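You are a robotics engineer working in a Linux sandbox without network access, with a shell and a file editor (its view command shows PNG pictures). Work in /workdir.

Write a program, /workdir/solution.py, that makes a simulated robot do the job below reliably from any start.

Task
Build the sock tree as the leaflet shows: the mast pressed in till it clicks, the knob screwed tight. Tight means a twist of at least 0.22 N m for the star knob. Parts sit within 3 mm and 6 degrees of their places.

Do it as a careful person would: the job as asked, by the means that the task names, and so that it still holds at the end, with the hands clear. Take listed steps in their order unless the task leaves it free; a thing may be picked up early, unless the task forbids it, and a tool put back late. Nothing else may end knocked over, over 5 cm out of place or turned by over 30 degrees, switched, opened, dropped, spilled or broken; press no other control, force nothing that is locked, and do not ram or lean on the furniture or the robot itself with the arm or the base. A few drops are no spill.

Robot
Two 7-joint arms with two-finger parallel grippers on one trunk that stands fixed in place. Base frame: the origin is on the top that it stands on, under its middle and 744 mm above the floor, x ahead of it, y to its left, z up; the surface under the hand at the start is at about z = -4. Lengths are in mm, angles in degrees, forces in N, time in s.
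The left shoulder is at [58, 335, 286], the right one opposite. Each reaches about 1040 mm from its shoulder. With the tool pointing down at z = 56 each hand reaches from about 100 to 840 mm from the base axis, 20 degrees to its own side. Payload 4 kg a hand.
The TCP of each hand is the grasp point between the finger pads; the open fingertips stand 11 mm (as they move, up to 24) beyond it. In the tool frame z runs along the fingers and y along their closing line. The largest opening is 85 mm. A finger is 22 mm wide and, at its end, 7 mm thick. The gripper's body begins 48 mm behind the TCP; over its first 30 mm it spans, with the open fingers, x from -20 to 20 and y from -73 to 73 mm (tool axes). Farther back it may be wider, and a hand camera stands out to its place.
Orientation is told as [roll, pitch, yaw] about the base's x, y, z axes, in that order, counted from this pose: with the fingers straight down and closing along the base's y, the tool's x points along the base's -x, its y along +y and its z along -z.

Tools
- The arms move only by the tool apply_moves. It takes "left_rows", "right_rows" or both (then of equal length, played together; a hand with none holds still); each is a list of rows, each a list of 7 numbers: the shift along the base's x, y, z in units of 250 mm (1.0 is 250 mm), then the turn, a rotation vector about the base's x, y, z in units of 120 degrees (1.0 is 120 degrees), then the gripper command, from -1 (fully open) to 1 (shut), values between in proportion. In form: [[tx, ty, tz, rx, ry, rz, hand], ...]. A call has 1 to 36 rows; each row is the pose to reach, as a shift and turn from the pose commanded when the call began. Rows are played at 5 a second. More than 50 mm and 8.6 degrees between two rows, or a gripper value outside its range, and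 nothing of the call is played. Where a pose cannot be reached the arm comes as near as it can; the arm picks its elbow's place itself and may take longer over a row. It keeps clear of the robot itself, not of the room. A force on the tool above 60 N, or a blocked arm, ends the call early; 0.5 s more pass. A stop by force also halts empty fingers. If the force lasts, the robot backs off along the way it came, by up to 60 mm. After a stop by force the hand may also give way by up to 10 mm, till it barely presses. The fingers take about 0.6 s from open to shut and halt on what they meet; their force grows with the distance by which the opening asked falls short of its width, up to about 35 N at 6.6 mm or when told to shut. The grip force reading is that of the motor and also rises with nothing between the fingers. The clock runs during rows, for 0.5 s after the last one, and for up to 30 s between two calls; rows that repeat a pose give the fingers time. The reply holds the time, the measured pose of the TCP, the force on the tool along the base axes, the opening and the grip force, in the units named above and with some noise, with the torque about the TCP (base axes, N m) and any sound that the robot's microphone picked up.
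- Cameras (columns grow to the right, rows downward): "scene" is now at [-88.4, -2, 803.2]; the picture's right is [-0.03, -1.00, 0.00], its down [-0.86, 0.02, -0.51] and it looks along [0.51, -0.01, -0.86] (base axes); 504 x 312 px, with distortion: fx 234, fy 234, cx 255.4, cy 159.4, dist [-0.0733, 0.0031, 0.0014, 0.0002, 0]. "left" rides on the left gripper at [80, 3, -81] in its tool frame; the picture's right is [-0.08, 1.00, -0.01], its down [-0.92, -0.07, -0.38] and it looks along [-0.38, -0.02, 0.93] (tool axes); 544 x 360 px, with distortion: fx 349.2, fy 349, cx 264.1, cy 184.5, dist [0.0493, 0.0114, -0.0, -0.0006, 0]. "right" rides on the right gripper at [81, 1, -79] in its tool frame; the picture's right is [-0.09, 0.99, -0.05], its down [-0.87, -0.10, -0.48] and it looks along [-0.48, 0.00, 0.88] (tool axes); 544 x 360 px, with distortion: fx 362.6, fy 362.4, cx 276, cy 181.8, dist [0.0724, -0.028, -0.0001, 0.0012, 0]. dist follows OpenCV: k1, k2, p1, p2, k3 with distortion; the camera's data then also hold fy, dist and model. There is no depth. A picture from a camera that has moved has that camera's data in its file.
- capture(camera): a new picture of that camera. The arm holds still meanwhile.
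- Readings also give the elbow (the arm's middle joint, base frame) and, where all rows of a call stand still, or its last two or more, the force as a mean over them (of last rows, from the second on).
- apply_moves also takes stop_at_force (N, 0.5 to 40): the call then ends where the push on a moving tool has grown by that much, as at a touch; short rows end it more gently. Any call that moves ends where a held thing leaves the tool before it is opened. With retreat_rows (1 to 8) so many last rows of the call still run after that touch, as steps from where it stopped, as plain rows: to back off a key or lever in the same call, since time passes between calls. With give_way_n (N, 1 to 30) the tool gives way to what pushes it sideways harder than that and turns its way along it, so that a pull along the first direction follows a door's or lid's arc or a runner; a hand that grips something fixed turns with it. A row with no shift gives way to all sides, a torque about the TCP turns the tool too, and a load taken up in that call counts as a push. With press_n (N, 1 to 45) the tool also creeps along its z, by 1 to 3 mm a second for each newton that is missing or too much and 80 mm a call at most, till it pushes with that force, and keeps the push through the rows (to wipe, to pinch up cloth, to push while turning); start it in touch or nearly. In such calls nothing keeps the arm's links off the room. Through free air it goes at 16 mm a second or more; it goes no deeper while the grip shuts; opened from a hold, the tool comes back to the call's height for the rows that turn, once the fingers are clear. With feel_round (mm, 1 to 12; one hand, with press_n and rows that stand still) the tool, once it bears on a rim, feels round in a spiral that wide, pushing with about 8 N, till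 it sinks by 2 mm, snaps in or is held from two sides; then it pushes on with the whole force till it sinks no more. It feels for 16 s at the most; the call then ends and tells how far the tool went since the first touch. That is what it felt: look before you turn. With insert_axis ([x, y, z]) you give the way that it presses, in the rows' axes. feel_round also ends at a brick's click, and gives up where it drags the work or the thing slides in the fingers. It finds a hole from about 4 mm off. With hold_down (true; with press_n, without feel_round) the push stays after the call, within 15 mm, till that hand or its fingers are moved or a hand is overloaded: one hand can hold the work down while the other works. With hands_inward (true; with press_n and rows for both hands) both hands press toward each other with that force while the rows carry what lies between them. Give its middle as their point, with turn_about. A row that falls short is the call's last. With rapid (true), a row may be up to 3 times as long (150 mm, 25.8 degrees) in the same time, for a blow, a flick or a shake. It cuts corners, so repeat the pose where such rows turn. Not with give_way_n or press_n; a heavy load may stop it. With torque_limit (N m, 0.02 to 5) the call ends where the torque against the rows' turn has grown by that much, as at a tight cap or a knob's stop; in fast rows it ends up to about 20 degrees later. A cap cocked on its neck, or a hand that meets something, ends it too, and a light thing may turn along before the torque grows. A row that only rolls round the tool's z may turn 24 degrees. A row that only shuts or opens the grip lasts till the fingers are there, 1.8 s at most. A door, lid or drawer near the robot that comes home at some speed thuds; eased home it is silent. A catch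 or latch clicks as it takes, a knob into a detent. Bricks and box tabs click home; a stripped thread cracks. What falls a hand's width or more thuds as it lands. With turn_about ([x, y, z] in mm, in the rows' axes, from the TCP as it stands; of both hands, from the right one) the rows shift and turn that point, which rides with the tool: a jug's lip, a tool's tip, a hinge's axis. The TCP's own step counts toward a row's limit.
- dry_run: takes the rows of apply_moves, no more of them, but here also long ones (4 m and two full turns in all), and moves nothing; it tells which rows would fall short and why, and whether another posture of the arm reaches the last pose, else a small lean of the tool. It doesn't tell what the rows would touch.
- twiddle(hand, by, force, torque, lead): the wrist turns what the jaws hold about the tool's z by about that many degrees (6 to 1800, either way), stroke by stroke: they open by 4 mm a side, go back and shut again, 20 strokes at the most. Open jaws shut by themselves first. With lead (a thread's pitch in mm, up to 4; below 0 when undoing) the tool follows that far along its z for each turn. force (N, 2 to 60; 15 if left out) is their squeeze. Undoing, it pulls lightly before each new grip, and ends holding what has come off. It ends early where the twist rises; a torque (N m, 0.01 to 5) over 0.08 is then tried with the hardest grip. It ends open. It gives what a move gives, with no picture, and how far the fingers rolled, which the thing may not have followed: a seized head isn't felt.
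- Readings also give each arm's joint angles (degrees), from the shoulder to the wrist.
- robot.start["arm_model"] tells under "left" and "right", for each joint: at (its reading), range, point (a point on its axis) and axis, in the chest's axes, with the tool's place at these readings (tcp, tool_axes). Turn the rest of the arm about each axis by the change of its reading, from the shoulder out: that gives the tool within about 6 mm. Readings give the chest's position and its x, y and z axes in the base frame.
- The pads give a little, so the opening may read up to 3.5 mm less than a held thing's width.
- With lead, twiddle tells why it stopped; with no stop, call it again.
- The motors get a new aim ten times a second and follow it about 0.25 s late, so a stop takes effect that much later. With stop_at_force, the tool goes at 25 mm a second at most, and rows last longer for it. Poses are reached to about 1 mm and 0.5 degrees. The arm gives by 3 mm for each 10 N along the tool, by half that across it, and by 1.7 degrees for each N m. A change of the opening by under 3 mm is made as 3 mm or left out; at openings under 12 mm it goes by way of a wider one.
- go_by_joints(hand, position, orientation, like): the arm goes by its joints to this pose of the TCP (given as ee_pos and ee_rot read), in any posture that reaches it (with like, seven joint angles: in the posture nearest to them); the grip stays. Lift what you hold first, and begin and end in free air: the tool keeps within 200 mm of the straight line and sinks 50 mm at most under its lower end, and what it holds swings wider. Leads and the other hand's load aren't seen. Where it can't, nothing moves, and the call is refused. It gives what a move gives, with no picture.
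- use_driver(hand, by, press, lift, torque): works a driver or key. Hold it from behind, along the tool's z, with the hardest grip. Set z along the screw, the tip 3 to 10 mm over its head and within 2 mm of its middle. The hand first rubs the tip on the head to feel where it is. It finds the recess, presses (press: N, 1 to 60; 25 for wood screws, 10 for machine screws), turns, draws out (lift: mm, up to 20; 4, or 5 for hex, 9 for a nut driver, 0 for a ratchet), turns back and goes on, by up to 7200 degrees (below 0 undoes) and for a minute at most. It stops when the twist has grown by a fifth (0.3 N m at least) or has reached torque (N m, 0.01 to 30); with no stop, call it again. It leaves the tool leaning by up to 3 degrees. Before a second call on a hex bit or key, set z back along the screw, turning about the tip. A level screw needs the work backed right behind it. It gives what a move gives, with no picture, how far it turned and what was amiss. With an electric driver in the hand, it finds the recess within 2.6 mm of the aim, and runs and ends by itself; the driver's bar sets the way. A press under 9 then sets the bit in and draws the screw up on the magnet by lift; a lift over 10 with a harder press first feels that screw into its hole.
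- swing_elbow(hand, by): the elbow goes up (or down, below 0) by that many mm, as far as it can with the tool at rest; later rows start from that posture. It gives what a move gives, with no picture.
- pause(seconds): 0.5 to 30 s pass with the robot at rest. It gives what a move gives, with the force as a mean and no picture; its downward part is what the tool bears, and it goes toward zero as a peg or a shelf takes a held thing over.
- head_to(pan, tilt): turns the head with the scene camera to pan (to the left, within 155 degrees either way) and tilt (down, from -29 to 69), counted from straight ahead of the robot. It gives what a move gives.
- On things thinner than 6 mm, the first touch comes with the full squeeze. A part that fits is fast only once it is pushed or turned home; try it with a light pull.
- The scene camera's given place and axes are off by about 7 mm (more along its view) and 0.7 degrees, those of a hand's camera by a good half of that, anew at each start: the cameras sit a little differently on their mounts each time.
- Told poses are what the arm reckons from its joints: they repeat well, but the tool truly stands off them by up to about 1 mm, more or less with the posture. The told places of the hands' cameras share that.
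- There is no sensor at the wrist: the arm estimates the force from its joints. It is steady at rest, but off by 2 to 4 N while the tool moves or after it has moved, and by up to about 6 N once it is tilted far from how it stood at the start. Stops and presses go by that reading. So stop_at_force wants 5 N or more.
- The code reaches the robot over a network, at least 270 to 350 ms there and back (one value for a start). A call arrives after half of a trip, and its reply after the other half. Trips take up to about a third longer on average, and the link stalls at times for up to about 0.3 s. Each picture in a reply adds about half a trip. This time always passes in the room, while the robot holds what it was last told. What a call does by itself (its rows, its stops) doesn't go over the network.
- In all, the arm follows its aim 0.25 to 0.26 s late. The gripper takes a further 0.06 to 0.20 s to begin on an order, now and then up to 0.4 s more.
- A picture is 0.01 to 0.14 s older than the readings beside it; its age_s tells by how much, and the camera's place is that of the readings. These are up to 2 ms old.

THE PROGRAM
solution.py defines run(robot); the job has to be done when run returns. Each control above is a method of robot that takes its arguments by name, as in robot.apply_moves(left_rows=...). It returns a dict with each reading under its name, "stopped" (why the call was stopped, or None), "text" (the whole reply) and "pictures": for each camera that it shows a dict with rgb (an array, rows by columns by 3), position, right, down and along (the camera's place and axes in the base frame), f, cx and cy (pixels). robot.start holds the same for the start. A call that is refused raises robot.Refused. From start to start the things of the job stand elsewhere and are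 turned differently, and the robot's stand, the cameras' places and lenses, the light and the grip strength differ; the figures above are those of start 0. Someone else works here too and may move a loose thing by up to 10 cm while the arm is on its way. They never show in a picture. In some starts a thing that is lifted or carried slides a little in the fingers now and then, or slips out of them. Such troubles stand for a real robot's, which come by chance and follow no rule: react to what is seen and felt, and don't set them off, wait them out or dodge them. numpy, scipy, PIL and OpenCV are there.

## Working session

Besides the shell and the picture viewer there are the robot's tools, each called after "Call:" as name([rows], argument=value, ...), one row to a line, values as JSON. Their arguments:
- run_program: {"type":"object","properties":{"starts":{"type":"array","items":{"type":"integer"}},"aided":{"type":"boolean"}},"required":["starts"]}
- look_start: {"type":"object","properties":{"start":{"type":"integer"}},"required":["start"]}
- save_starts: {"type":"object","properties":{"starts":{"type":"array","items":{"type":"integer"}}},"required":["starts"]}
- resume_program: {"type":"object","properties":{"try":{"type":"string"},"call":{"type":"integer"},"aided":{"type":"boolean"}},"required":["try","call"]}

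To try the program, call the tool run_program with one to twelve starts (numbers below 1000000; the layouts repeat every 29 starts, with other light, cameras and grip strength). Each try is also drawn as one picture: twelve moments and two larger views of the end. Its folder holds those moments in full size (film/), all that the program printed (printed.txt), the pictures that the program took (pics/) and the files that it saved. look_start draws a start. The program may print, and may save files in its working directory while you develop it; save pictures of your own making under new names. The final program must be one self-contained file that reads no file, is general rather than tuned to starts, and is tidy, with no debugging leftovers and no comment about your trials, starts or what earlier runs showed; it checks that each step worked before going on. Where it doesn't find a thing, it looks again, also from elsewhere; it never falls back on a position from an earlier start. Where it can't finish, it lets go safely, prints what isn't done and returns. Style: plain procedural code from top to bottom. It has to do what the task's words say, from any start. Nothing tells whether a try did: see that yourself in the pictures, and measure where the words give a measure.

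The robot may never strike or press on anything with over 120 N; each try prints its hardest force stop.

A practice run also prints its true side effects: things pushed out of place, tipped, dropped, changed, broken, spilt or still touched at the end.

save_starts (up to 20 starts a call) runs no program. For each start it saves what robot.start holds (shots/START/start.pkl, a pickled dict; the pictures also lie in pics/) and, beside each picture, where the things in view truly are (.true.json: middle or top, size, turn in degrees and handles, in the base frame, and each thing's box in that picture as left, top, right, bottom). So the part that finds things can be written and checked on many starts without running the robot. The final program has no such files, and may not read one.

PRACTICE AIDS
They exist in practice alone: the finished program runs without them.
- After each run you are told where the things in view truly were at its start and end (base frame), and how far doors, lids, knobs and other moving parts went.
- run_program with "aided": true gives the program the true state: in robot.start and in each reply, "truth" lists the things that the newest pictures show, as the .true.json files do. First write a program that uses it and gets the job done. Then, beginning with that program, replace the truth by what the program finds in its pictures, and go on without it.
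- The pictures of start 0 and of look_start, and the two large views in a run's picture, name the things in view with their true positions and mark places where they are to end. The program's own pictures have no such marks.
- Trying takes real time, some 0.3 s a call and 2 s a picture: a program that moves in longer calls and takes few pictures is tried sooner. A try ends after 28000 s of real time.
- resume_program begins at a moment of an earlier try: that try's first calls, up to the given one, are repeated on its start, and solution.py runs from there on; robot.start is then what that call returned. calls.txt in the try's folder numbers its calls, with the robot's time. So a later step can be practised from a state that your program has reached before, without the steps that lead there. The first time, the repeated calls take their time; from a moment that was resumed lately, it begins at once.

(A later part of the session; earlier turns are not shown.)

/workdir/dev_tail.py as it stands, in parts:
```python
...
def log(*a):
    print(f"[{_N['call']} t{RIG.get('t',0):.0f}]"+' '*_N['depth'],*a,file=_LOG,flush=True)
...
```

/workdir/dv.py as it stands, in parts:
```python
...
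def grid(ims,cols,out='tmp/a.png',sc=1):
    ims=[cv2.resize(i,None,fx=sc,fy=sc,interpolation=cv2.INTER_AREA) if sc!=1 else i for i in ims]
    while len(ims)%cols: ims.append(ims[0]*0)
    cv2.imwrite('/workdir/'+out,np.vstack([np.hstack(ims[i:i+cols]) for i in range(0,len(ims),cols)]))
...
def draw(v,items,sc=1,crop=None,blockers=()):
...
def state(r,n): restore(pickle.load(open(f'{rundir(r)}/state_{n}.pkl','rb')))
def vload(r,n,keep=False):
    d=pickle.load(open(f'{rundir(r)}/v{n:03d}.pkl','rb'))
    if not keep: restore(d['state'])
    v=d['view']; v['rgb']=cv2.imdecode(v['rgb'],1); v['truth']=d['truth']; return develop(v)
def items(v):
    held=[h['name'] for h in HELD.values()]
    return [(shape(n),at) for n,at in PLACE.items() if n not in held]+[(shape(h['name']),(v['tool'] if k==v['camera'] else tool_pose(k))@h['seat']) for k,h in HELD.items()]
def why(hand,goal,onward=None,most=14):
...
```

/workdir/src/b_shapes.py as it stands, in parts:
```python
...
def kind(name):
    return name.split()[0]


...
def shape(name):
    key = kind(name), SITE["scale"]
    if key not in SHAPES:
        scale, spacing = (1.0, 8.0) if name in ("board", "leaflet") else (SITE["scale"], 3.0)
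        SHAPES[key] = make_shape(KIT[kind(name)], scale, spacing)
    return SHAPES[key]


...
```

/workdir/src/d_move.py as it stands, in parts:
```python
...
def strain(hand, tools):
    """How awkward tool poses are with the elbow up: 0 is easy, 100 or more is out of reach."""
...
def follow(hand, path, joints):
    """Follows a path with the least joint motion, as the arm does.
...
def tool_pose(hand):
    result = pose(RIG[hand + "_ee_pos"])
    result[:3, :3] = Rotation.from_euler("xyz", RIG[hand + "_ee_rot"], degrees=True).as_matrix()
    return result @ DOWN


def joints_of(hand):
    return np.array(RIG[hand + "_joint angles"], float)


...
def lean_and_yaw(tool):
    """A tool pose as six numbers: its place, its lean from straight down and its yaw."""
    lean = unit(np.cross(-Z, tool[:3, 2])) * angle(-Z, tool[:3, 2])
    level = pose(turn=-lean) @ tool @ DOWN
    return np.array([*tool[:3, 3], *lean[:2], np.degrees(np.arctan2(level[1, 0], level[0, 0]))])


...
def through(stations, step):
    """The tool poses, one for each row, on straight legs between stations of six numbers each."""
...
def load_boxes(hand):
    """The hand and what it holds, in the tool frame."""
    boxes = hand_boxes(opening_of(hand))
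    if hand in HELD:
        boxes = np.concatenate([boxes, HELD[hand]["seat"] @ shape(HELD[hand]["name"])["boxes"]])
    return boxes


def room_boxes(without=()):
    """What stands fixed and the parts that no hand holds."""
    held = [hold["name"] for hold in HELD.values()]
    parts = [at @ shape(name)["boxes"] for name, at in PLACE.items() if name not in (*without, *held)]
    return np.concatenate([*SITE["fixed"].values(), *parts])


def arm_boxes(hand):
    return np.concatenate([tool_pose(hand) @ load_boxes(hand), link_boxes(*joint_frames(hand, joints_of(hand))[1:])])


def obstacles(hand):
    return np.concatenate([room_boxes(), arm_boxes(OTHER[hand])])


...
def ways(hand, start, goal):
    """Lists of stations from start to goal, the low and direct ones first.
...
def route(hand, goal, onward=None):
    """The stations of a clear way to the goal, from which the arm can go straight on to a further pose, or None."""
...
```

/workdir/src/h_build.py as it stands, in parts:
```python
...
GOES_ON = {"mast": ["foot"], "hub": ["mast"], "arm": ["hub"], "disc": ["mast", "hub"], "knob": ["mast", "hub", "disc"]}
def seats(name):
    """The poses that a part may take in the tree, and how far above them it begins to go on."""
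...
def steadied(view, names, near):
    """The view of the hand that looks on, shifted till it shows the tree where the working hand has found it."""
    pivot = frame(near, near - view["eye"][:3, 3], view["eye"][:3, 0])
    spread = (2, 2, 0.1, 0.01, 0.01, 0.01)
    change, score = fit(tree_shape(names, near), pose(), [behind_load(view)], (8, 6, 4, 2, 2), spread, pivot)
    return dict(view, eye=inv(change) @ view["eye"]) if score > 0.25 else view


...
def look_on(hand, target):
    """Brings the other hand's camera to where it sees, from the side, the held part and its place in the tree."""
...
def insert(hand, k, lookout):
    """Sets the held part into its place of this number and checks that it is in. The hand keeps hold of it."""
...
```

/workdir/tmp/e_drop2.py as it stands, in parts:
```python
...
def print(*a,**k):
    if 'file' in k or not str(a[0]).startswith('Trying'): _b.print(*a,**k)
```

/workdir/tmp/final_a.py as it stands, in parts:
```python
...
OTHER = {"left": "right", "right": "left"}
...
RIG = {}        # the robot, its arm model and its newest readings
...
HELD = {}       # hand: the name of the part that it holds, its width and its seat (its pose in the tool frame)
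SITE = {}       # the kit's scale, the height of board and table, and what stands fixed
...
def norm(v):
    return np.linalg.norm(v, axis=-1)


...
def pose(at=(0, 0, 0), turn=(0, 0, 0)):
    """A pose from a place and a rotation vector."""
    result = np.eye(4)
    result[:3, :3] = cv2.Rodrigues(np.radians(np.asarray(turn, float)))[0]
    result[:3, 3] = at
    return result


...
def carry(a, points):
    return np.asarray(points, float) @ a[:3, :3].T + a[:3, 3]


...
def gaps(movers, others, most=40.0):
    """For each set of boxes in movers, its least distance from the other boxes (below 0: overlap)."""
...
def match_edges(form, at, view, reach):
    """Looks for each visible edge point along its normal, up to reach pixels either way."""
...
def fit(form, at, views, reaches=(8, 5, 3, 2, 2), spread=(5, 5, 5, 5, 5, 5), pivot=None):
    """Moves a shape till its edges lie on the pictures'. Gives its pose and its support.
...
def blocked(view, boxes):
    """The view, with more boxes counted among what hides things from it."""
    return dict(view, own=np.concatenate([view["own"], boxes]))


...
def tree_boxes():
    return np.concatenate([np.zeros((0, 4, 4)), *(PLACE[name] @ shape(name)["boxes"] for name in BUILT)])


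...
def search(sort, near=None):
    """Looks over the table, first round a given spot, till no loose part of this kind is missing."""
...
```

```bash
cd /workdir && cat > tmp/t27.py <<'E'
import sys; sys.path.insert(0,'.')
from dv import *
import re
def firm(d,a,b):
    own=vload(d,a); side=vload(d,b); hand=own['camera']; hold=HELD[hand]; sort=kind(hold['name'])
    T,e=seats(hold['name']); near=min((t[:3,3] for t in T),key=lambda p:norm(p-(tool_pose(hand)@hold['seat'])[:3,3]))+e/2*Z
    V=[blocked(v,tree_boxes()) for v in (own,steadied(side,GOES_ON[sort],near))]
    here=tool_pose(hand); pivot=here@pose(carry(hold['seat'],hold['spot'])); form=shape(hold['name'])
    at,s=fit(form,here@hold['seat'],V,(10,6,4,3,2),(2,.5,2,.15,2,.3),pivot)
    M=[match_edges(form,at,v,2) for v in V]
    return sort,s,[int(m['outline'].sum()) for m in M],V,at
sort,s,n,V,at=firm('034_start203',135,136); print(s,n)
grid([draw(v,[(shape('knob'),at)],1.25) for v in V],2)
S={}
for d in sorted(glob.glob('runs/03[24]_*')):
    for a,b in re.findall(r'see_tree\(.*\n.*\n.*see_held\(\w+, \[view(\d+), view(\d+)\]',open(d+'/log.txt').read())[::2]:
        sort,s,n,V,at=firm(d,int(a),int(b)); S.setdefault(sort,[]).append((round(float(s),2),n))
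for k,v in S.items(): v.sort(); print(k,v[:5],v[len(v)//2])
E
./py tmp/t27.py
```

```text
0.20063640690490192 [62, 31]
mast [(0.54, [44, 110]), (0.55, [42, 130]), (0.56, [42, 111]), (0.56, [56, 92]), (0.58, [43, 128])] (0.62, [47, 98])
hub [(0.6, [152, 58]), (0.64, [125, 98]), (0.65, [114, 70]), (0.65, [129, 93]), (0.67, [88, 79])] (0.72, [130, 47])
arm [(0.14, [45, 92]), (0.2, [49, 93]), (0.31, [74, 95]), (0.35, [43, 89]), (0.39, [37, 38])] (0.51, [39, 108])
disc [(0.25, [55, 39]), (0.28, [53, 40]), (0.35, [54, 45]), (0.4, [54, 40]), (0.41, [54, 46])] (0.45, [57, 44])
knob [(0.35, [54, 27]), (0.37, [54, 34]), (0.38, [64, 35]), (0.42, [53, 28]), (0.42, [65, 41])] (0.45, [70, 30])
```

View /workdir/tmp/a.png

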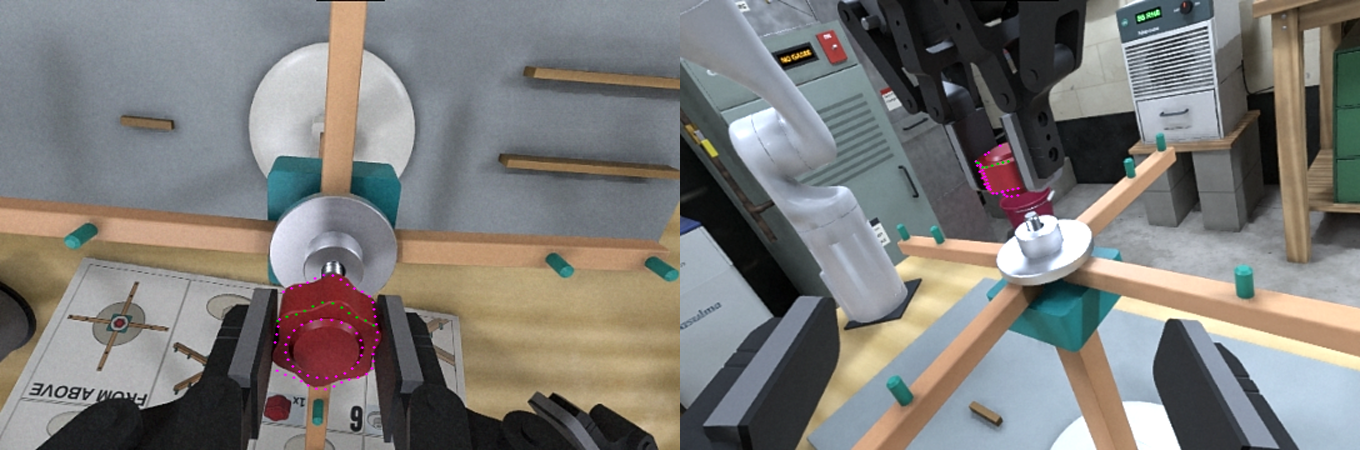

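```bash
cd /workdir && cat > tmp/t28.py <<'E'
import sys; sys.path.insert(0,'.')
import dv
from dv import *
import re
for d in ('runs/034_start124','runs/032_start121','runs/034_start125'):
    log=open(d+'/log.txt').read()
    m=re.search(r'\[(\d+) t\d+\] +TROUBLE the other hand',log)
    if not m: continue
    state(d,m[1]); (h,hold),=HELD.items(); o=OTHER[h]
    T,e=seats(hold['name']); tg=min(T,key=lambda t:norm(t[:3,3]-(tool_pose(h)@hold['seat'])[:3,3]))
    print(d,h,lean_and_yaw(tool_pose(h)),'elbow',RIG[h+'_elbow'],joints_of(h))
    C=[]
    def trav(hand,tool,onward=None):
        C.append(tool); return False
    dv.travel=trav; dv.set_jaws=lambda *a:None
    look_on(h,tg)
    for tool in C[::5]:
        others=obstacles(o); g=gaps((tool@load_boxes(o))[None],others)[0]
        res=[]
        for st in list(ways(o,tool_pose(o),tool))[:7:3]:
            f=follow(o,through(st,40),joints_of(o))
            res.append(f and (round(gaps(f[1][-1:,0][:,None],SITE['screens'])[0]),round(gaps(f[1][-1:,1][:,None],room_boxes())[0]),round(gaps(f[1][-1:,1][:,None],arm_boxes(h))[0])))
        print('  ',lean_and_yaw(tool),'gap',round(g),'strain',strain(o,tool).round(1),res)
E
./py tmp/t28.py
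```

```text
runs/034_start124 right [507.  -50.5 308.9  -0.    0.1 -83. ] elbow [272.0, -257.0, 642.0] [ 20.5  32.5 -21.9  64.   11.6  85.6  56.9]
   [389.9 -37.8 281.5  -7.5 -67.7 159.2] gap 28 strain 0.1 [(40, 38, 40), None, None]
   [399.9 -33.7 305.6  -4.9 -59.5 121.9] gap 30 strain 0.1 [(40, 40, 40), None, None]
   [389.9 -37.8 281.5  -7.5 -67.7 159.2] gap 28 strain 0.1 [(40, 38, 40), None, None]
   [399.9 -33.7 305.6  -4.9 -59.5 121.9] gap 30 strain 0.1 [(40, 40, 40), None, None]
   [351.1 -70.8 371.6   3.8 -49.7  -7.5] gap 40 strain 0.1 [(40, 40, 40), None, (40, 40, 40)]
   [351.7 -59.1 372.9  -0.6 -49.5   2.2] gap 40 strain 0.3 [(40, 40, 40), None, (40, 40, 40)]
   [ 359.8  -87.3  305.    14.6  -67.2 -173.6] gap 24 strain 0.0 [(40, 26, 40), None, None]
   [373.3 -48.2 337.3  -3.2 -58.7  61.8] gap 28 strain 0.2 [(40, 40, 40), None, None]
runs/032_start121 right [448.5 -52.1 296.8   0.1   0.1 -87.7] elbow [234.0, -275.0, 664.9] [ 19.4  26.1 -25.6  77.3  11.   79.   47.5]
   [367.8 -67.4 330.3   1.3 -37.5   0.5] gap 15 strain 0.1 [(40, 40, 40), None, None]
   [354.2 -77.1 316.    5.2 -47.   31.3] gap 33 strain 0.0 [(40, 40, 40), None, None]
   [367.8 -67.4 330.3   1.3 -37.5   0.5] gap 15 strain 0.1 [(40, 40, 40), None, None]
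   [354.2 -77.1 316.    5.2 -47.   31.3] gap 33 strain 0.0 [(40, 40, 40), None, None]
   [297.3 -79.4 368.2   7.8 -38.4 -12.6] gap 34 strain 0.0 [(40, 40, 40), None, (40, 40, 40)]
   [ 285.7 -106.8  346.9   11.   -44.8   20. ] gap 29 strain 0.0 [(40, 14, 40), None, None]
   [331.8 -79.4 347.9   7.8 -38.4 -12.6] gap 24 strain 0.0 [(40, 40, 40), None, None]
   [316.9 -67.4 331.8   1.4 -46.1   0.6] gap 17 strain 0.1 [(40, 30, 40), None, None]
```

```bash
cd /workdir && sed -n '/^def ways/,/^def keeps_off/p' src/d_move.py && cat > tmp/t29.py <<'E'
import sys; sys.path.insert(0,'.')
import dv
from dv import *
import re
for d in ('runs/034_start124','runs/032_start121'):
    log=open(d+'/log.txt').read()
    m=re.search(r'\[(\d+) t\d+\] +TROUBLE the other hand',log)
    state(d,m[1]); (h,hold),=HELD.items(); o=OTHER[h]
    T,e=seats(hold['name']); tg=min(T,key=lambda t:norm(t[:3,3]-(tool_pose(h)@hold['seat'])[:3,3]))
    C=[]
    def trav(hand,tool,onward=None):
        C.append(tool); return False
    dv.travel=trav; dv.set_jaws=lambda *a:None
    look_on(h,tg); print(d,lean_and_yaw(tool_pose(o)),joints_of(o))
    print([ (lambda r:r and len(r))(route(o,t)) for t in C[::2]])
    why(o,C[0],most=5); why(o,C[20],most=5)
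E
./py tmp/t29.py
```

```text
def ways(hand, start, goal):
    """Lists of stations from start to goal, the low and direct ones first.

    A load is taken away from the table's edge before it is raised.
    """
    a, b = lean_and_yaw(start), lean_and_yaw(goal)
    short = (b[5] - a[5] + 180) % 360 - 180
    top = max(a[2], b[2])
    heights = [top] + [height for height in (110, 170, 240, 310, 380) if height > top + 20]
    ends = [np.r_[b[:5], a[5] + turn] for turn in (short, short - np.copysign(360, short))]

    def raised(height, *stations):
        return [within_reach(hand, np.r_[six[:2], height, six[3:]]) for six in stations]

    def drawn_back(six):
        back = carry(tool_from(six), -Z * random.uniform(30, 180))
        return within_reach(hand, np.r_[back, six[3:]] + random.normal(0, (30, 30, 0, 6, 6, 10)))

    leads = [[a]]
    if hand in HELD and b[2] > a[2] + 30:
        out = edgeward(centre(HELD[hand]["name"], start @ HELD[hand]["seat"]))
        leads[:0] = [[a, *raised(max(a[2], 100), a - np.r_[by * SITE["board"][:3, 1], 0, 0, 0])]
                     for by in (out, 0.6 * out) if by > 30]
    for b, lead in itertools.product(ends, leads):
        yield [*lead, b]
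        for height in heights:
            yield [*lead, *raised(height, lead[-1], b), b]
    came = TRAIL.get(hand, [a])[::-1]
    came = [six + np.r_[np.zeros(5), 360 * np.round((a[5] - came[0][5]) / 360)] for six in came]
    for count, b in itertools.product(range(2, len(came) + 1), ends):
        yield [a, *came[1:count], *raised(max(came[count - 1][2], b[2]), b), b]
    random = np.random.default_rng(0)
    for b in ends * 20:
        height = random.choice(heights)
        halfway = (a + b) / 2 * [1, 1, 0, 0.3, 0.3, 1] + random.normal(0, (100, 100, 0, 10, 10, 30))
        aside = [within_reach(hand, six + random.normal(0, (70, 70, 0, 0, 0, 0))) for six in (a, b)]
        yield [a, *raised(height, a, halfway, b), b]
        yield [a, drawn_back(a), *raised(height, halfway), drawn_back(b), b]
        yield [a, aside[0], *raised(height, *aside), aside[1], b]


def keeps_off(link, others):
runs/034_start124 [499.9 199.3 339.9   0.1   0.2 159.5] [  4.6  21.6 -18.1  74.7   6.6  84.9  -1.7]
[None, None, None, None, None, None, None, None, None, None, 5, None, None, None, 5, None, None, None, None, None]
from [499.9 199.3 339.9   0.1   0.2 159.5] to [389.9 -37.8 281.5  -7.5 -67.7 159.2] gaps 40.0 28.139634667993477 strain 0.05230433549634392 [  4.6  21.6 -18.1  74.7   6.6  84.9  -1.7]
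0 z282 yaw-0 gap -25@7/18 link 38 ok [  63.   28.  -25.  123.   93.   76. -132.]
1 z340 yaw-0 gap -24@9/22 link 38 ok [  60.   29.  -30.  123.   93.   78. -132.]
2 z380 yaw-0 gap -12@12/28 link 40 stuck 5/15 [ 15.   6. -22.  92.  15.  64. -20.]
3 z282 yaw360 gap -8@38/45 link 40 stuck 17/45 [  34.    6.   -4.  104.   18.   49. -162.]
4 z340 yaw360 gap -3@29/49 link 40 stuck 18/47 [  35.    4.   -5.  102.   19.   52. -172.]
from [499.9 199.3 339.9   0.1   0.2 159.5] to [351.1 -70.8 371.6   3.8 -49.7  -7.5] gaps 40.0 40.0 strain 0.11095868627669626 [  4.6  21.6 -18.1  74.7   6.6  84.9  -1.7]
0 z372 yaw-167 gap -28@6/22 link 40 ok [ 50.  25. -47.  92.  66.  89.  78.]
1 z372 yaw-167 gap -30@9/25 link 40 ok [ 50.  25. -47.  92.  66.  89.  78.]
2 z372 yaw193 gap -32@9/25 link 40 stuck 15/25 [  47.    8.  -12.   96.   31.   65. -164.]
3 z372 yaw193 gap -32@12/28 link 40 stuck 16/26 [  46.    8.  -13.   94.   31.   67. -163.]
4 z330 yaw-167 gap 2@0/57 link 40 stuck 14/32 [-22.   3. -18.  98.   1.  68.  53.]
runs/032_start121 [500.6 200.  340.3  -0.1  -0.2   0.7] [ 15.5  20.2  -1.1  75.4   0.4  84.2 162.7]
[None, None, None, None, None, None, None, None, None, None, None, None, None, None, None, None, None, None, None, None]
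from [500.6 200.  340.3  -0.1  -0.2   0.7] to [367.8 -67.4 330.3   1.3 -37.5   0.5] gaps 40.0 15.016433663818024 strain 0.12491429993832544 [ 15.5  20.2  -1.1  75.4   0.4  84.2 162.7]
0 z330 yaw-0 gap -49@11/20 link 40 ok [ 66.  18. -10.  93.  44.  67.  87.]
1 z340 yaw-0 gap -50@12/21 link 40 ok [ 65.  18. -11.  93.  44.  67.  87.]
2 z380 yaw-0 gap -51@12/27 link 40 ok [ 64.  18. -12.  93.  44.  68.  87.]
3 z330 yaw360 gap -40@28/45 link 40 stuck 35/45 [  86.   13.   32.   96.   21.   59. -166.]
4 z340 yaw360 gap -40@27/46 link 40 stuck 35/46 [  86.   13.   31.   95.   21.   60. -165.]
from [500.6 200.  340.3  -0.1  -0.2   0.7] to [297.3 -79.4 368.2   7.8 -38.4 -12.6] gaps 40.0 34.060507059129776 strain 0.04248244625342565 [ 15.5  20.2  -1.1  75.4   0.4  84.2 162.7]
0 z368 yaw-13 gap -39@11/24 link 40 ok [ 72.  21. -18.  83.  45.  87.  97.]
1 z368 yaw-13 gap -37@9/26 link 40 ok [ 72.  21. -18.  83.  45.  87.  97.]
2 z368 yaw347 gap -48@15/43 link 40 stuck 34/43 [  87.   13.   20.   90.   27.   74. -170.]
3 z368 yaw347 gap -44@16/45 link 40 stuck 35/44 [  86.   13.   17.   89.   28.   75. -170.]
4 z329 yaw-13 gap 2@0/61 link 40 stuck 25/44 [18.  5. 28. 97. -2. 72. 53.]
```

```bash
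cd /workdir && ls && wc -l src/*.py && cat st.sh && ls runs | tail -20
```

```text
build.py
collect.py
data
dev_tail.py
dv.py
ex1.py
ex2.py
ex3.py
ex4.py
keep
kit0.py
lg.sh
lib0.py
pics
py
runs
shots
show.py
solution.py
src
st.sh
start0
tile.py
tmp
  134 src/a_base.py
  103 src/b_shapes.py
  241 src/c_see.py
  334 src/d_move.py
  261 src/e_find.py
  183 src/f_look.py
  427 src/g_hand.py
  322 src/h_build.py
 2005 total
#!/bin/bash
# st.sh runprefix : digest of each run
for d in /workdir/runs/$1_*; do echo "== $(basename $d) $(tail -2 $d/printed.txt | tr '\n' ' ') travelfail $(grep -c 'TRAVEL FAILED' $d/log.txt) handover $(grep -c ' hand_over(' $d/log.txt) putdown $(grep -c ' put_down(' $d/log.txt) feel $(grep -c "'feel_round" $d/log.txt)"
grep "TROUBLE\|REFUSED\|Error" $d/log.txt | grep -v swing_elbow | cut -c1-170 | uniq -f2 | head -${2:-8}; grep -o "'heard': '[^']*'" $d/log.txt | tr '\n' ' '; grep -o "\['fingers rolled.*" $d/log.txt | sed "s/\['fingers rolled: //; s/', 'strokes: [0-9]*'//; s/, 'stopped: the twist at the wrist rose to the torque asked for'/T/" | tr '\n' ' '; echo; done
033_start204
033_start205
033_start206
033_start207
033_start208
033_start209
033_start210
033_start211
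034_start122
034_start123
034_start124
034_start125
034_start126
034_start127
034_start128
034_start129
034_start130
034_start202
034_start203
034_start207
```

```bash
cd /workdir && cat src/d_move.py
```

```text
# ---------------------------------------------------------------- the robot's own shape and reach

TRUNK = [box((-52, 52), (-52, 52), (0, 25)), box((-60, 47), (-30, 30), (0, 135)), box((-120, 5), (-45, 45), (0, 900)),
         box((5, 115), (275, 385), (0, 200)), box((5, 115), (-385, -275), (0, 200))]


def fingertip(opening):
    """How far the fingertips stand beyond the TCP."""
    return np.sqrt(57.0 ** 2 - (opening / 2 - 6) ** 2) - 32.8


def finger_boxes(opening):
    tip, inner, boxes = fingertip(opening), opening / 2, []
    for s in (1, -1):
        boxes += [box((-11, 11), (s * inner, s * (inner + 7)), (tip - 38, tip)),
                  box((-9, 9), (s * (inner + 7), s * (inner + 13)), (tip - 38, tip - 6)),
                  box((-18, 18), (s * (inner + 1), s * (inner + 32)), (tip - 58, tip - 37)),
                  beam((0, s * (inner + 25), tip - 46), (0, s * (60 + inner / 6), -72 - inner / 2), 20, 8)]
    return np.array(boxes)


@functools.lru_cache(1000)
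def hand_boxes(opening):
    """Fingers, palm, body, camera, wrist collar and wrist, in the tool frame."""
    return np.array([*finger_boxes(opening),
                     box((-20, 20), (-42, 42), (-85, -47)), box((-58, 40), (-42, 42), (-145, -80)),
                     box((60, 102), (-22, 22), (-122, -76)), box((0, 80), (-48, 48), (-172, -144)),
                     box((-42, 42), (-42, 42), (-260, -145)), box((-55, 55), (-55, 55), (-355, -260))])


def joint_frames(hand, joints):
    """The tool's pose, and each joint's axis and point, at these joint angles."""
    model = RIG["arm_model"][hand]
    chain = pose(RIG["chest position"])
    axes, points = np.zeros((7, 3)), np.zeros((7, 3))
    for i, (axis, point, by) in enumerate(zip(model["axis"], model["point"], joints - model["at"])):
        axes[i], points[i] = chain[:3, :3] @ axis, carry(chain, point)
        step = pose(turn=np.multiply(axis, by))
        step[:3, 3] = point - step[:3, :3] @ point
        chain = chain @ step
    tool = pose(model["tcp"])
    tool[:3, :3] = np.transpose(model["tool_axes"])
    return chain @ tool, axes, points


def link_boxes(axes, points):
    return [beam(points[1], points[3], 62, 52, axes[3]), beam(points[3], points[5], 55, 45, axes[3])]


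def shoulder(hand):
    return np.array([60.0, 330.0 * SIDE[hand], 286.0])


def elbow_up(hand, tools):
    """Where elbow and wrist are, from the shoulder, at these tool poses with the elbow up."""
    span = tools[..., :3, 3] - 310 * tools[..., :3, 2] - shoulder(hand)
    lead = np.minimum((421 ** 2 - 314 ** 2 + norm(span) ** 2) / (2 * norm(span)), 420)[..., None]
    return lead * unit(span) + np.sqrt(421 ** 2 - lead ** 2) * unit(across(Z, unit(span))), span


def strain(hand, tools):
    """How awkward tool poses are with the elbow up: 0 is easy, 100 or more is out of reach."""
    z, x = tools[..., :3, 2], tools[..., :3, 0]
    upper, span = elbow_up(hand, tools)
    far, fore = norm(span), unit(span - upper)
    bend = angle(fore, z)
    twist = angle(across(z, fore), -across(upper, fore))
    roll = angle(x, across(fore, z))
    shares = np.array([(far - 670) / 57, (320 - far) / 60, (bend - 98) / 15, (45 - bend) / 23,
                       (twist - 80) / 45, (roll - 130) / 36, (170 - dot(upper, unit(span * (1, 1, 0)))) / 120])
    return (np.clip(shares, 0, 1) ** 2).sum(0) + 100.0 * (shares.max(0) > 1)


def follow(hand, path, joints):
    """Follows a path with the least joint motion, as the arm does.

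    Gives the last joint angles and the links' boxes on the way, or None where the arm cannot follow
    or its shoulder would tip over backward.
    """
    low, high = np.array(RIG["arm_model"][hand]["range"]).T
    if joints[1] > 0:
        low[1] = 0
    low, high = np.minimum(low + 3, joints - 0.5), np.maximum(high - 3, joints + 0.5)
    tool, axes, points = joint_frames(hand, joints)
    links = []
    for goal in path:
        before = joints
        for _ in range(2):
            turn = cv2.Rodrigues(goal[:3, :3] @ tool[:3, :3].T)[0].ravel()
            miss = np.concatenate([goal[:3, 3] - tool[:3, 3], 200 * turn])
            slope = np.vstack([np.cross(axes, tool[:3, 3] - points).T, 200 * axes.T])
            joints = joints + np.degrees(slope.T @ np.linalg.solve(slope @ slope.T + 9 * np.eye(6), miss))
            tool, axes, points = joint_frames(hand, joints)
        if (norm(goal[:3, 3] - tool[:3, 3]) > 2 or np.abs(joints - before).max() > 30
                or (joints < low).any() or (joints > high).any()):
            return None
        links.append(link_boxes(axes, points))
    return joints, np.array(links)


# ---------------------------------------------------------------- moving

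def call(control, **arguments):
    try:
        reply = getattr(RIG["robot"], control)(**arguments)
    except RIG["robot"].Refused as refusal:
        raise Trouble(f"the robot refused a move ({refusal})")
    RIG.update(reply)
    HEARD.append(str(reply.get("heard")))
    return reply


def tool_pose(hand):
    result = pose(RIG[hand + "_ee_pos"])
    result[:3, :3] = Rotation.from_euler("xyz", RIG[hand + "_ee_rot"], degrees=True).as_matrix()
    return result @ DOWN


def joints_of(hand):
    return np.array(RIG[hand + "_joint angles"], float)


def opening_of(hand):
    return float(np.clip(RIG[hand + "_opening"], 0, WIDE))


def row(hand, shift=(0, 0, 0), turn=(0, 0, 0)):
    return [*map(float, np.divide(shift, 250)), *map(float, np.divide(turn, 120)), 1 - 2 * JAWS[hand] / WIDE]


def play(hand, rows, **options):
    return call("apply_moves", **{hand + "_rows": rows}, **options)


def set_jaws(hand, opening):
    JAWS[hand] = float(np.clip(opening, 0, WIDE))
    play(hand, [row(hand)])


def lean_and_yaw(tool):
    """A tool pose as six numbers: its place, its lean from straight down and its yaw."""
    lean = unit(np.cross(-Z, tool[:3, 2])) * angle(-Z, tool[:3, 2])
    level = pose(turn=-lean) @ tool @ DOWN
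    return np.array([*tool[:3, 3], *lean[:2], np.degrees(np.arctan2(level[1, 0], level[0, 0]))])


def tool_from(six):
    return pose(six[:3], (six[3], six[4], 0)) @ pose(turn=Z * six[5]) @ DOWN


def through(stations, step):
    """The tool poses, one for each row, on straight legs between stations of six numbers each."""
    path = []
    for a, b in zip(stations, stations[1:]):
        samples = [tool_from(a + (b - a) * share) for share in (0, 0.01, 0.5, 0.51, 0.99, 1)]
        turn = 100 * max(norm(turn_between(samples[k], samples[k + 1])) for k in (0, 2, 4))
        count = int(np.ceil(max(norm(b[:3] - a[:3]) / step, turn / 8.2)))
        path += [tool_from(a + (b - a) * k / count) for k in range(1, count + 1)]
    return path or [tool_from(stations[-1])]


def line(start, goal, step):
    a, b = lean_and_yaw(start), lean_and_yaw(goal)
    b[5] = a[5] + (b[5] - a[5] + 180) % 360 - 180
    return through([a, b], step)


def drive(hand, path, **options):
    """Plays a path; tells whether it ran to its end."""
    start = tool_pose(hand)
    for first in range(0, len(path), 36):
        part = path[first:first + 36]
        rows = [row(hand, goal[:3, 3] - start[:3, 3], turn_between(start, goal)) for goal in part]
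        if play(hand, rows, **options)["stopped"]:
            return False
        start = part[-1]
    return True


def slide(hand, goal, step=25.0, **options):
    """A short straight move that comes to rest."""
    return drive(hand, line(tool_pose(hand), goal, step) + [goal], **options)


def load_boxes(hand):
    """The hand and what it holds, in the tool frame."""
    boxes = hand_boxes(opening_of(hand))
    if hand in HELD:
        boxes = np.concatenate([boxes, HELD[hand]["seat"] @ shape(HELD[hand]["name"])["boxes"]])
    return boxes


def room_boxes(without=()):
    """What stands fixed and the parts that no hand holds."""
    held = [hold["name"] for hold in HELD.values()]
    parts = [at @ shape(name)["boxes"] for name, at in PLACE.items() if name not in (*without, *held)]
    return np.concatenate([*SITE["fixed"].values(), *parts])


def arm_boxes(hand):
    return np.concatenate([tool_pose(hand) @ load_boxes(hand), link_boxes(*joint_frames(hand, joints_of(hand))[1:])])


def obstacles(hand):
    return np.concatenate([room_boxes(), arm_boxes(OTHER[hand])])


def within_reach(hand, six):
    """The station drawn toward the shoulder, or off it, at the same height till the wrist gets there."""
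    span = carry(tool_from(six), -310 * Z) - shoulder(hand)
    level = norm(span[:2])
    nearest = np.interp(span[2], (150, 300, 400), (300, 390, 410))
    wanted = np.clip(level, nearest, np.sqrt(max(705 ** 2 - span[2] ** 2, nearest ** 2)))
    return six + np.r_[span[:2] * (wanted / level - 1), np.zeros(4)]


def edgeward(points):
    """How much nearer than the foot these points are to the table's edge, along which the board lies."""
    return (points - PLACE["foot"][:3, 3]) @ SITE["board"][:3, 1]


def ways(hand, start, goal):
    """Lists of stations from start to goal, the low and direct ones first.

    A load is taken away from the table's edge before it is raised.
    """
    a, b = lean_and_yaw(start), lean_and_yaw(goal)
    short = (b[5] - a[5] + 180) % 360 - 180
    top = max(a[2], b[2])
    heights = [top] + [height for height in (110, 170, 240, 310, 380) if height > top + 20]
    ends = [np.r_[b[:5], a[5] + turn] for turn in (short, short - np.copysign(360, short))]

    def raised(height, *stations):
        return [within_reach(hand, np.r_[six[:2], height, six[3:]]) for six in stations]

    def drawn_back(six):
        back = carry(tool_from(six), -Z * random.uniform(30, 180))
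        return within_reach(hand, np.r_[back, six[3:]] + random.normal(0, (30, 30, 0, 6, 6, 10)))

    leads = [[a]]
    if hand in HELD and b[2] > a[2] + 30:
        out = edgeward(centre(HELD[hand]["name"], start @ HELD[hand]["seat"]))
        leads[:0] = [[a, *raised(max(a[2], 100), a - np.r_[by * SITE["board"][:3, 1], 0, 0, 0])]
                     for by in (out, 0.6 * out) if by > 30]
    for b, lead in itertools.product(ends, leads):
        yield [*lead, b]
        for height in heights:
            yield [*lead, *raised(height, lead[-1], b), b]
    came = TRAIL.get(hand, [a])[::-1]
    came = [six + np.r_[np.zeros(5), 360 * np.round((a[5] - came[0][5]) / 360)] for six in came]
    for count, b in itertools.product(range(2, len(came) + 1), ends):
        yield [a, *came[1:count], *raised(max(came[count - 1][2], b[2]), b), b]
    random = np.random.default_rng(0)
    for b in ends * 20:
        height = random.choice(heights)
        halfway = (a + b) / 2 * [1, 1, 0, 0.3, 0.3, 1] + random.normal(0, (100, 100, 0, 10, 10, 30))
        aside = [within_reach(hand, six + random.normal(0, (70, 70, 0, 0, 0, 0))) for six in (a, b)]
        yield [a, *raised(height, a, halfway, b), b]
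        yield [a, drawn_back(a), *raised(height, halfway), drawn_back(b), b]
        yield [a, aside[0], *raised(height, *aside), aside[1], b]


def keeps_off(link, others):
    """Whether a link, given by its boxes along a way, keeps clear of the others or at least comes no nearer."""
    room = gaps(link[:, None], others)
    return room.min() > min(8, room[0] - 3)


def route(hand, goal, onward=None):
    """The stations of a clear way to the goal, from which the arm can go straight on to a further pose, or None."""
    start, load, others = tool_pose(hand), load_boxes(hand), obstacles(hand)
    first, last = gaps(np.array([start @ load, goal @ load]), others)
    tail = [] if onward is None else line(goal, onward, 30)
    for stations in ways(hand, start, goal) if last >= 2 else ():
        fine = np.array(through(stations, 15))
        needed = np.minimum(first + 0.15 * norm(fine[:, :3, 3] - start[:3, 3]),
                            last + 0.15 * norm(fine[:, :3, 3] - goal[:3, 3]))
        if (gaps(fine[:, None] @ load, others, 20.0) < np.minimum(needed - 0.2 * np.abs(needed) - 1.5, 16)).any():
            continue
        followed = follow(hand, through(stations, 40) + tail, joints_of(hand))
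        if followed and keeps_off(followed[1][:, 0], SITE["screens"]) and keeps_off(followed[1][:, 1], others):
            return stations
    return None


def go_along(hand, stations):
    """Goes along a route; tells whether the hand came to its end."""
    TRAIL[hand], goal = stations, tool_from(stations[-1])
    drive(hand, through(stations, 32 if hand in HELD else 45) + [goal])
    here = tool_pose(hand)
    return norm(here[:3, 3] - goal[:3, 3]) < 5 and norm(turn_between(here, goal)) < 3


def lift_elbow(hand):
    """Brings the elbow up again when it has drifted to one side; tells whether it did."""
    span = unit(carry(tool_pose(hand), -310 * Z) - shoulder(hand))
    if angle(across(RIG[hand + "_elbow"] - shoulder(hand), span), across(Z, span)) < 20:
        return False
    try:
        call("swing_elbow", hand=hand, by=200)
    except Trouble:
        return False
    return True


def travel(hand, goal, onward=None):
    """Goes to the goal through free air, by way of an easy pose if need be; tells whether it got there."""
    if gaps((goal @ load_boxes(hand))[None], obstacles(hand))[0] < 2:
        return False
    stations = route(hand, goal, onward)
    if stations is None and lift_elbow(hand):
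        stations = route(hand, goal, onward)
    for out, turn in itertools.product((200, 400), (0, 40, -40)) if stations is None else ():
        easy = tool_from([500, out * SIDE[hand], 340, 0, 0, lean_and_yaw(goal)[5] + turn])
        if norm(easy - tool_pose(hand)).max() < 10:
            break
        detour = route(hand, easy) if strain(hand, easy) < 1 else None
        if detour and go_along(hand, detour):
            lift_elbow(hand)
            stations = route(hand, goal, onward)
            break
    return stations is not None and go_along(hand, stations)


def park(hand):
    """Takes an empty hand up and out to its own side."""
    goals = [tool_from([x, y * SIDE[hand], z, 0, 0, 170 * SIDE[hand]])
             for z in (330, 380) for x, y in ((470, 480), (500, 380), (360, 620))]
    goals = [goal for goal in goals if gaps((goal @ hand_boxes(WIDE))[None], room_boxes())[0] > 20]
    parked = any(norm(tool_pose(hand)[:3, 3] - goal[:3, 3]) < 10 for goal in goals)
    if not parked and any(travel(hand, goal) for goal in goals):
        lift_elbow(hand)
```

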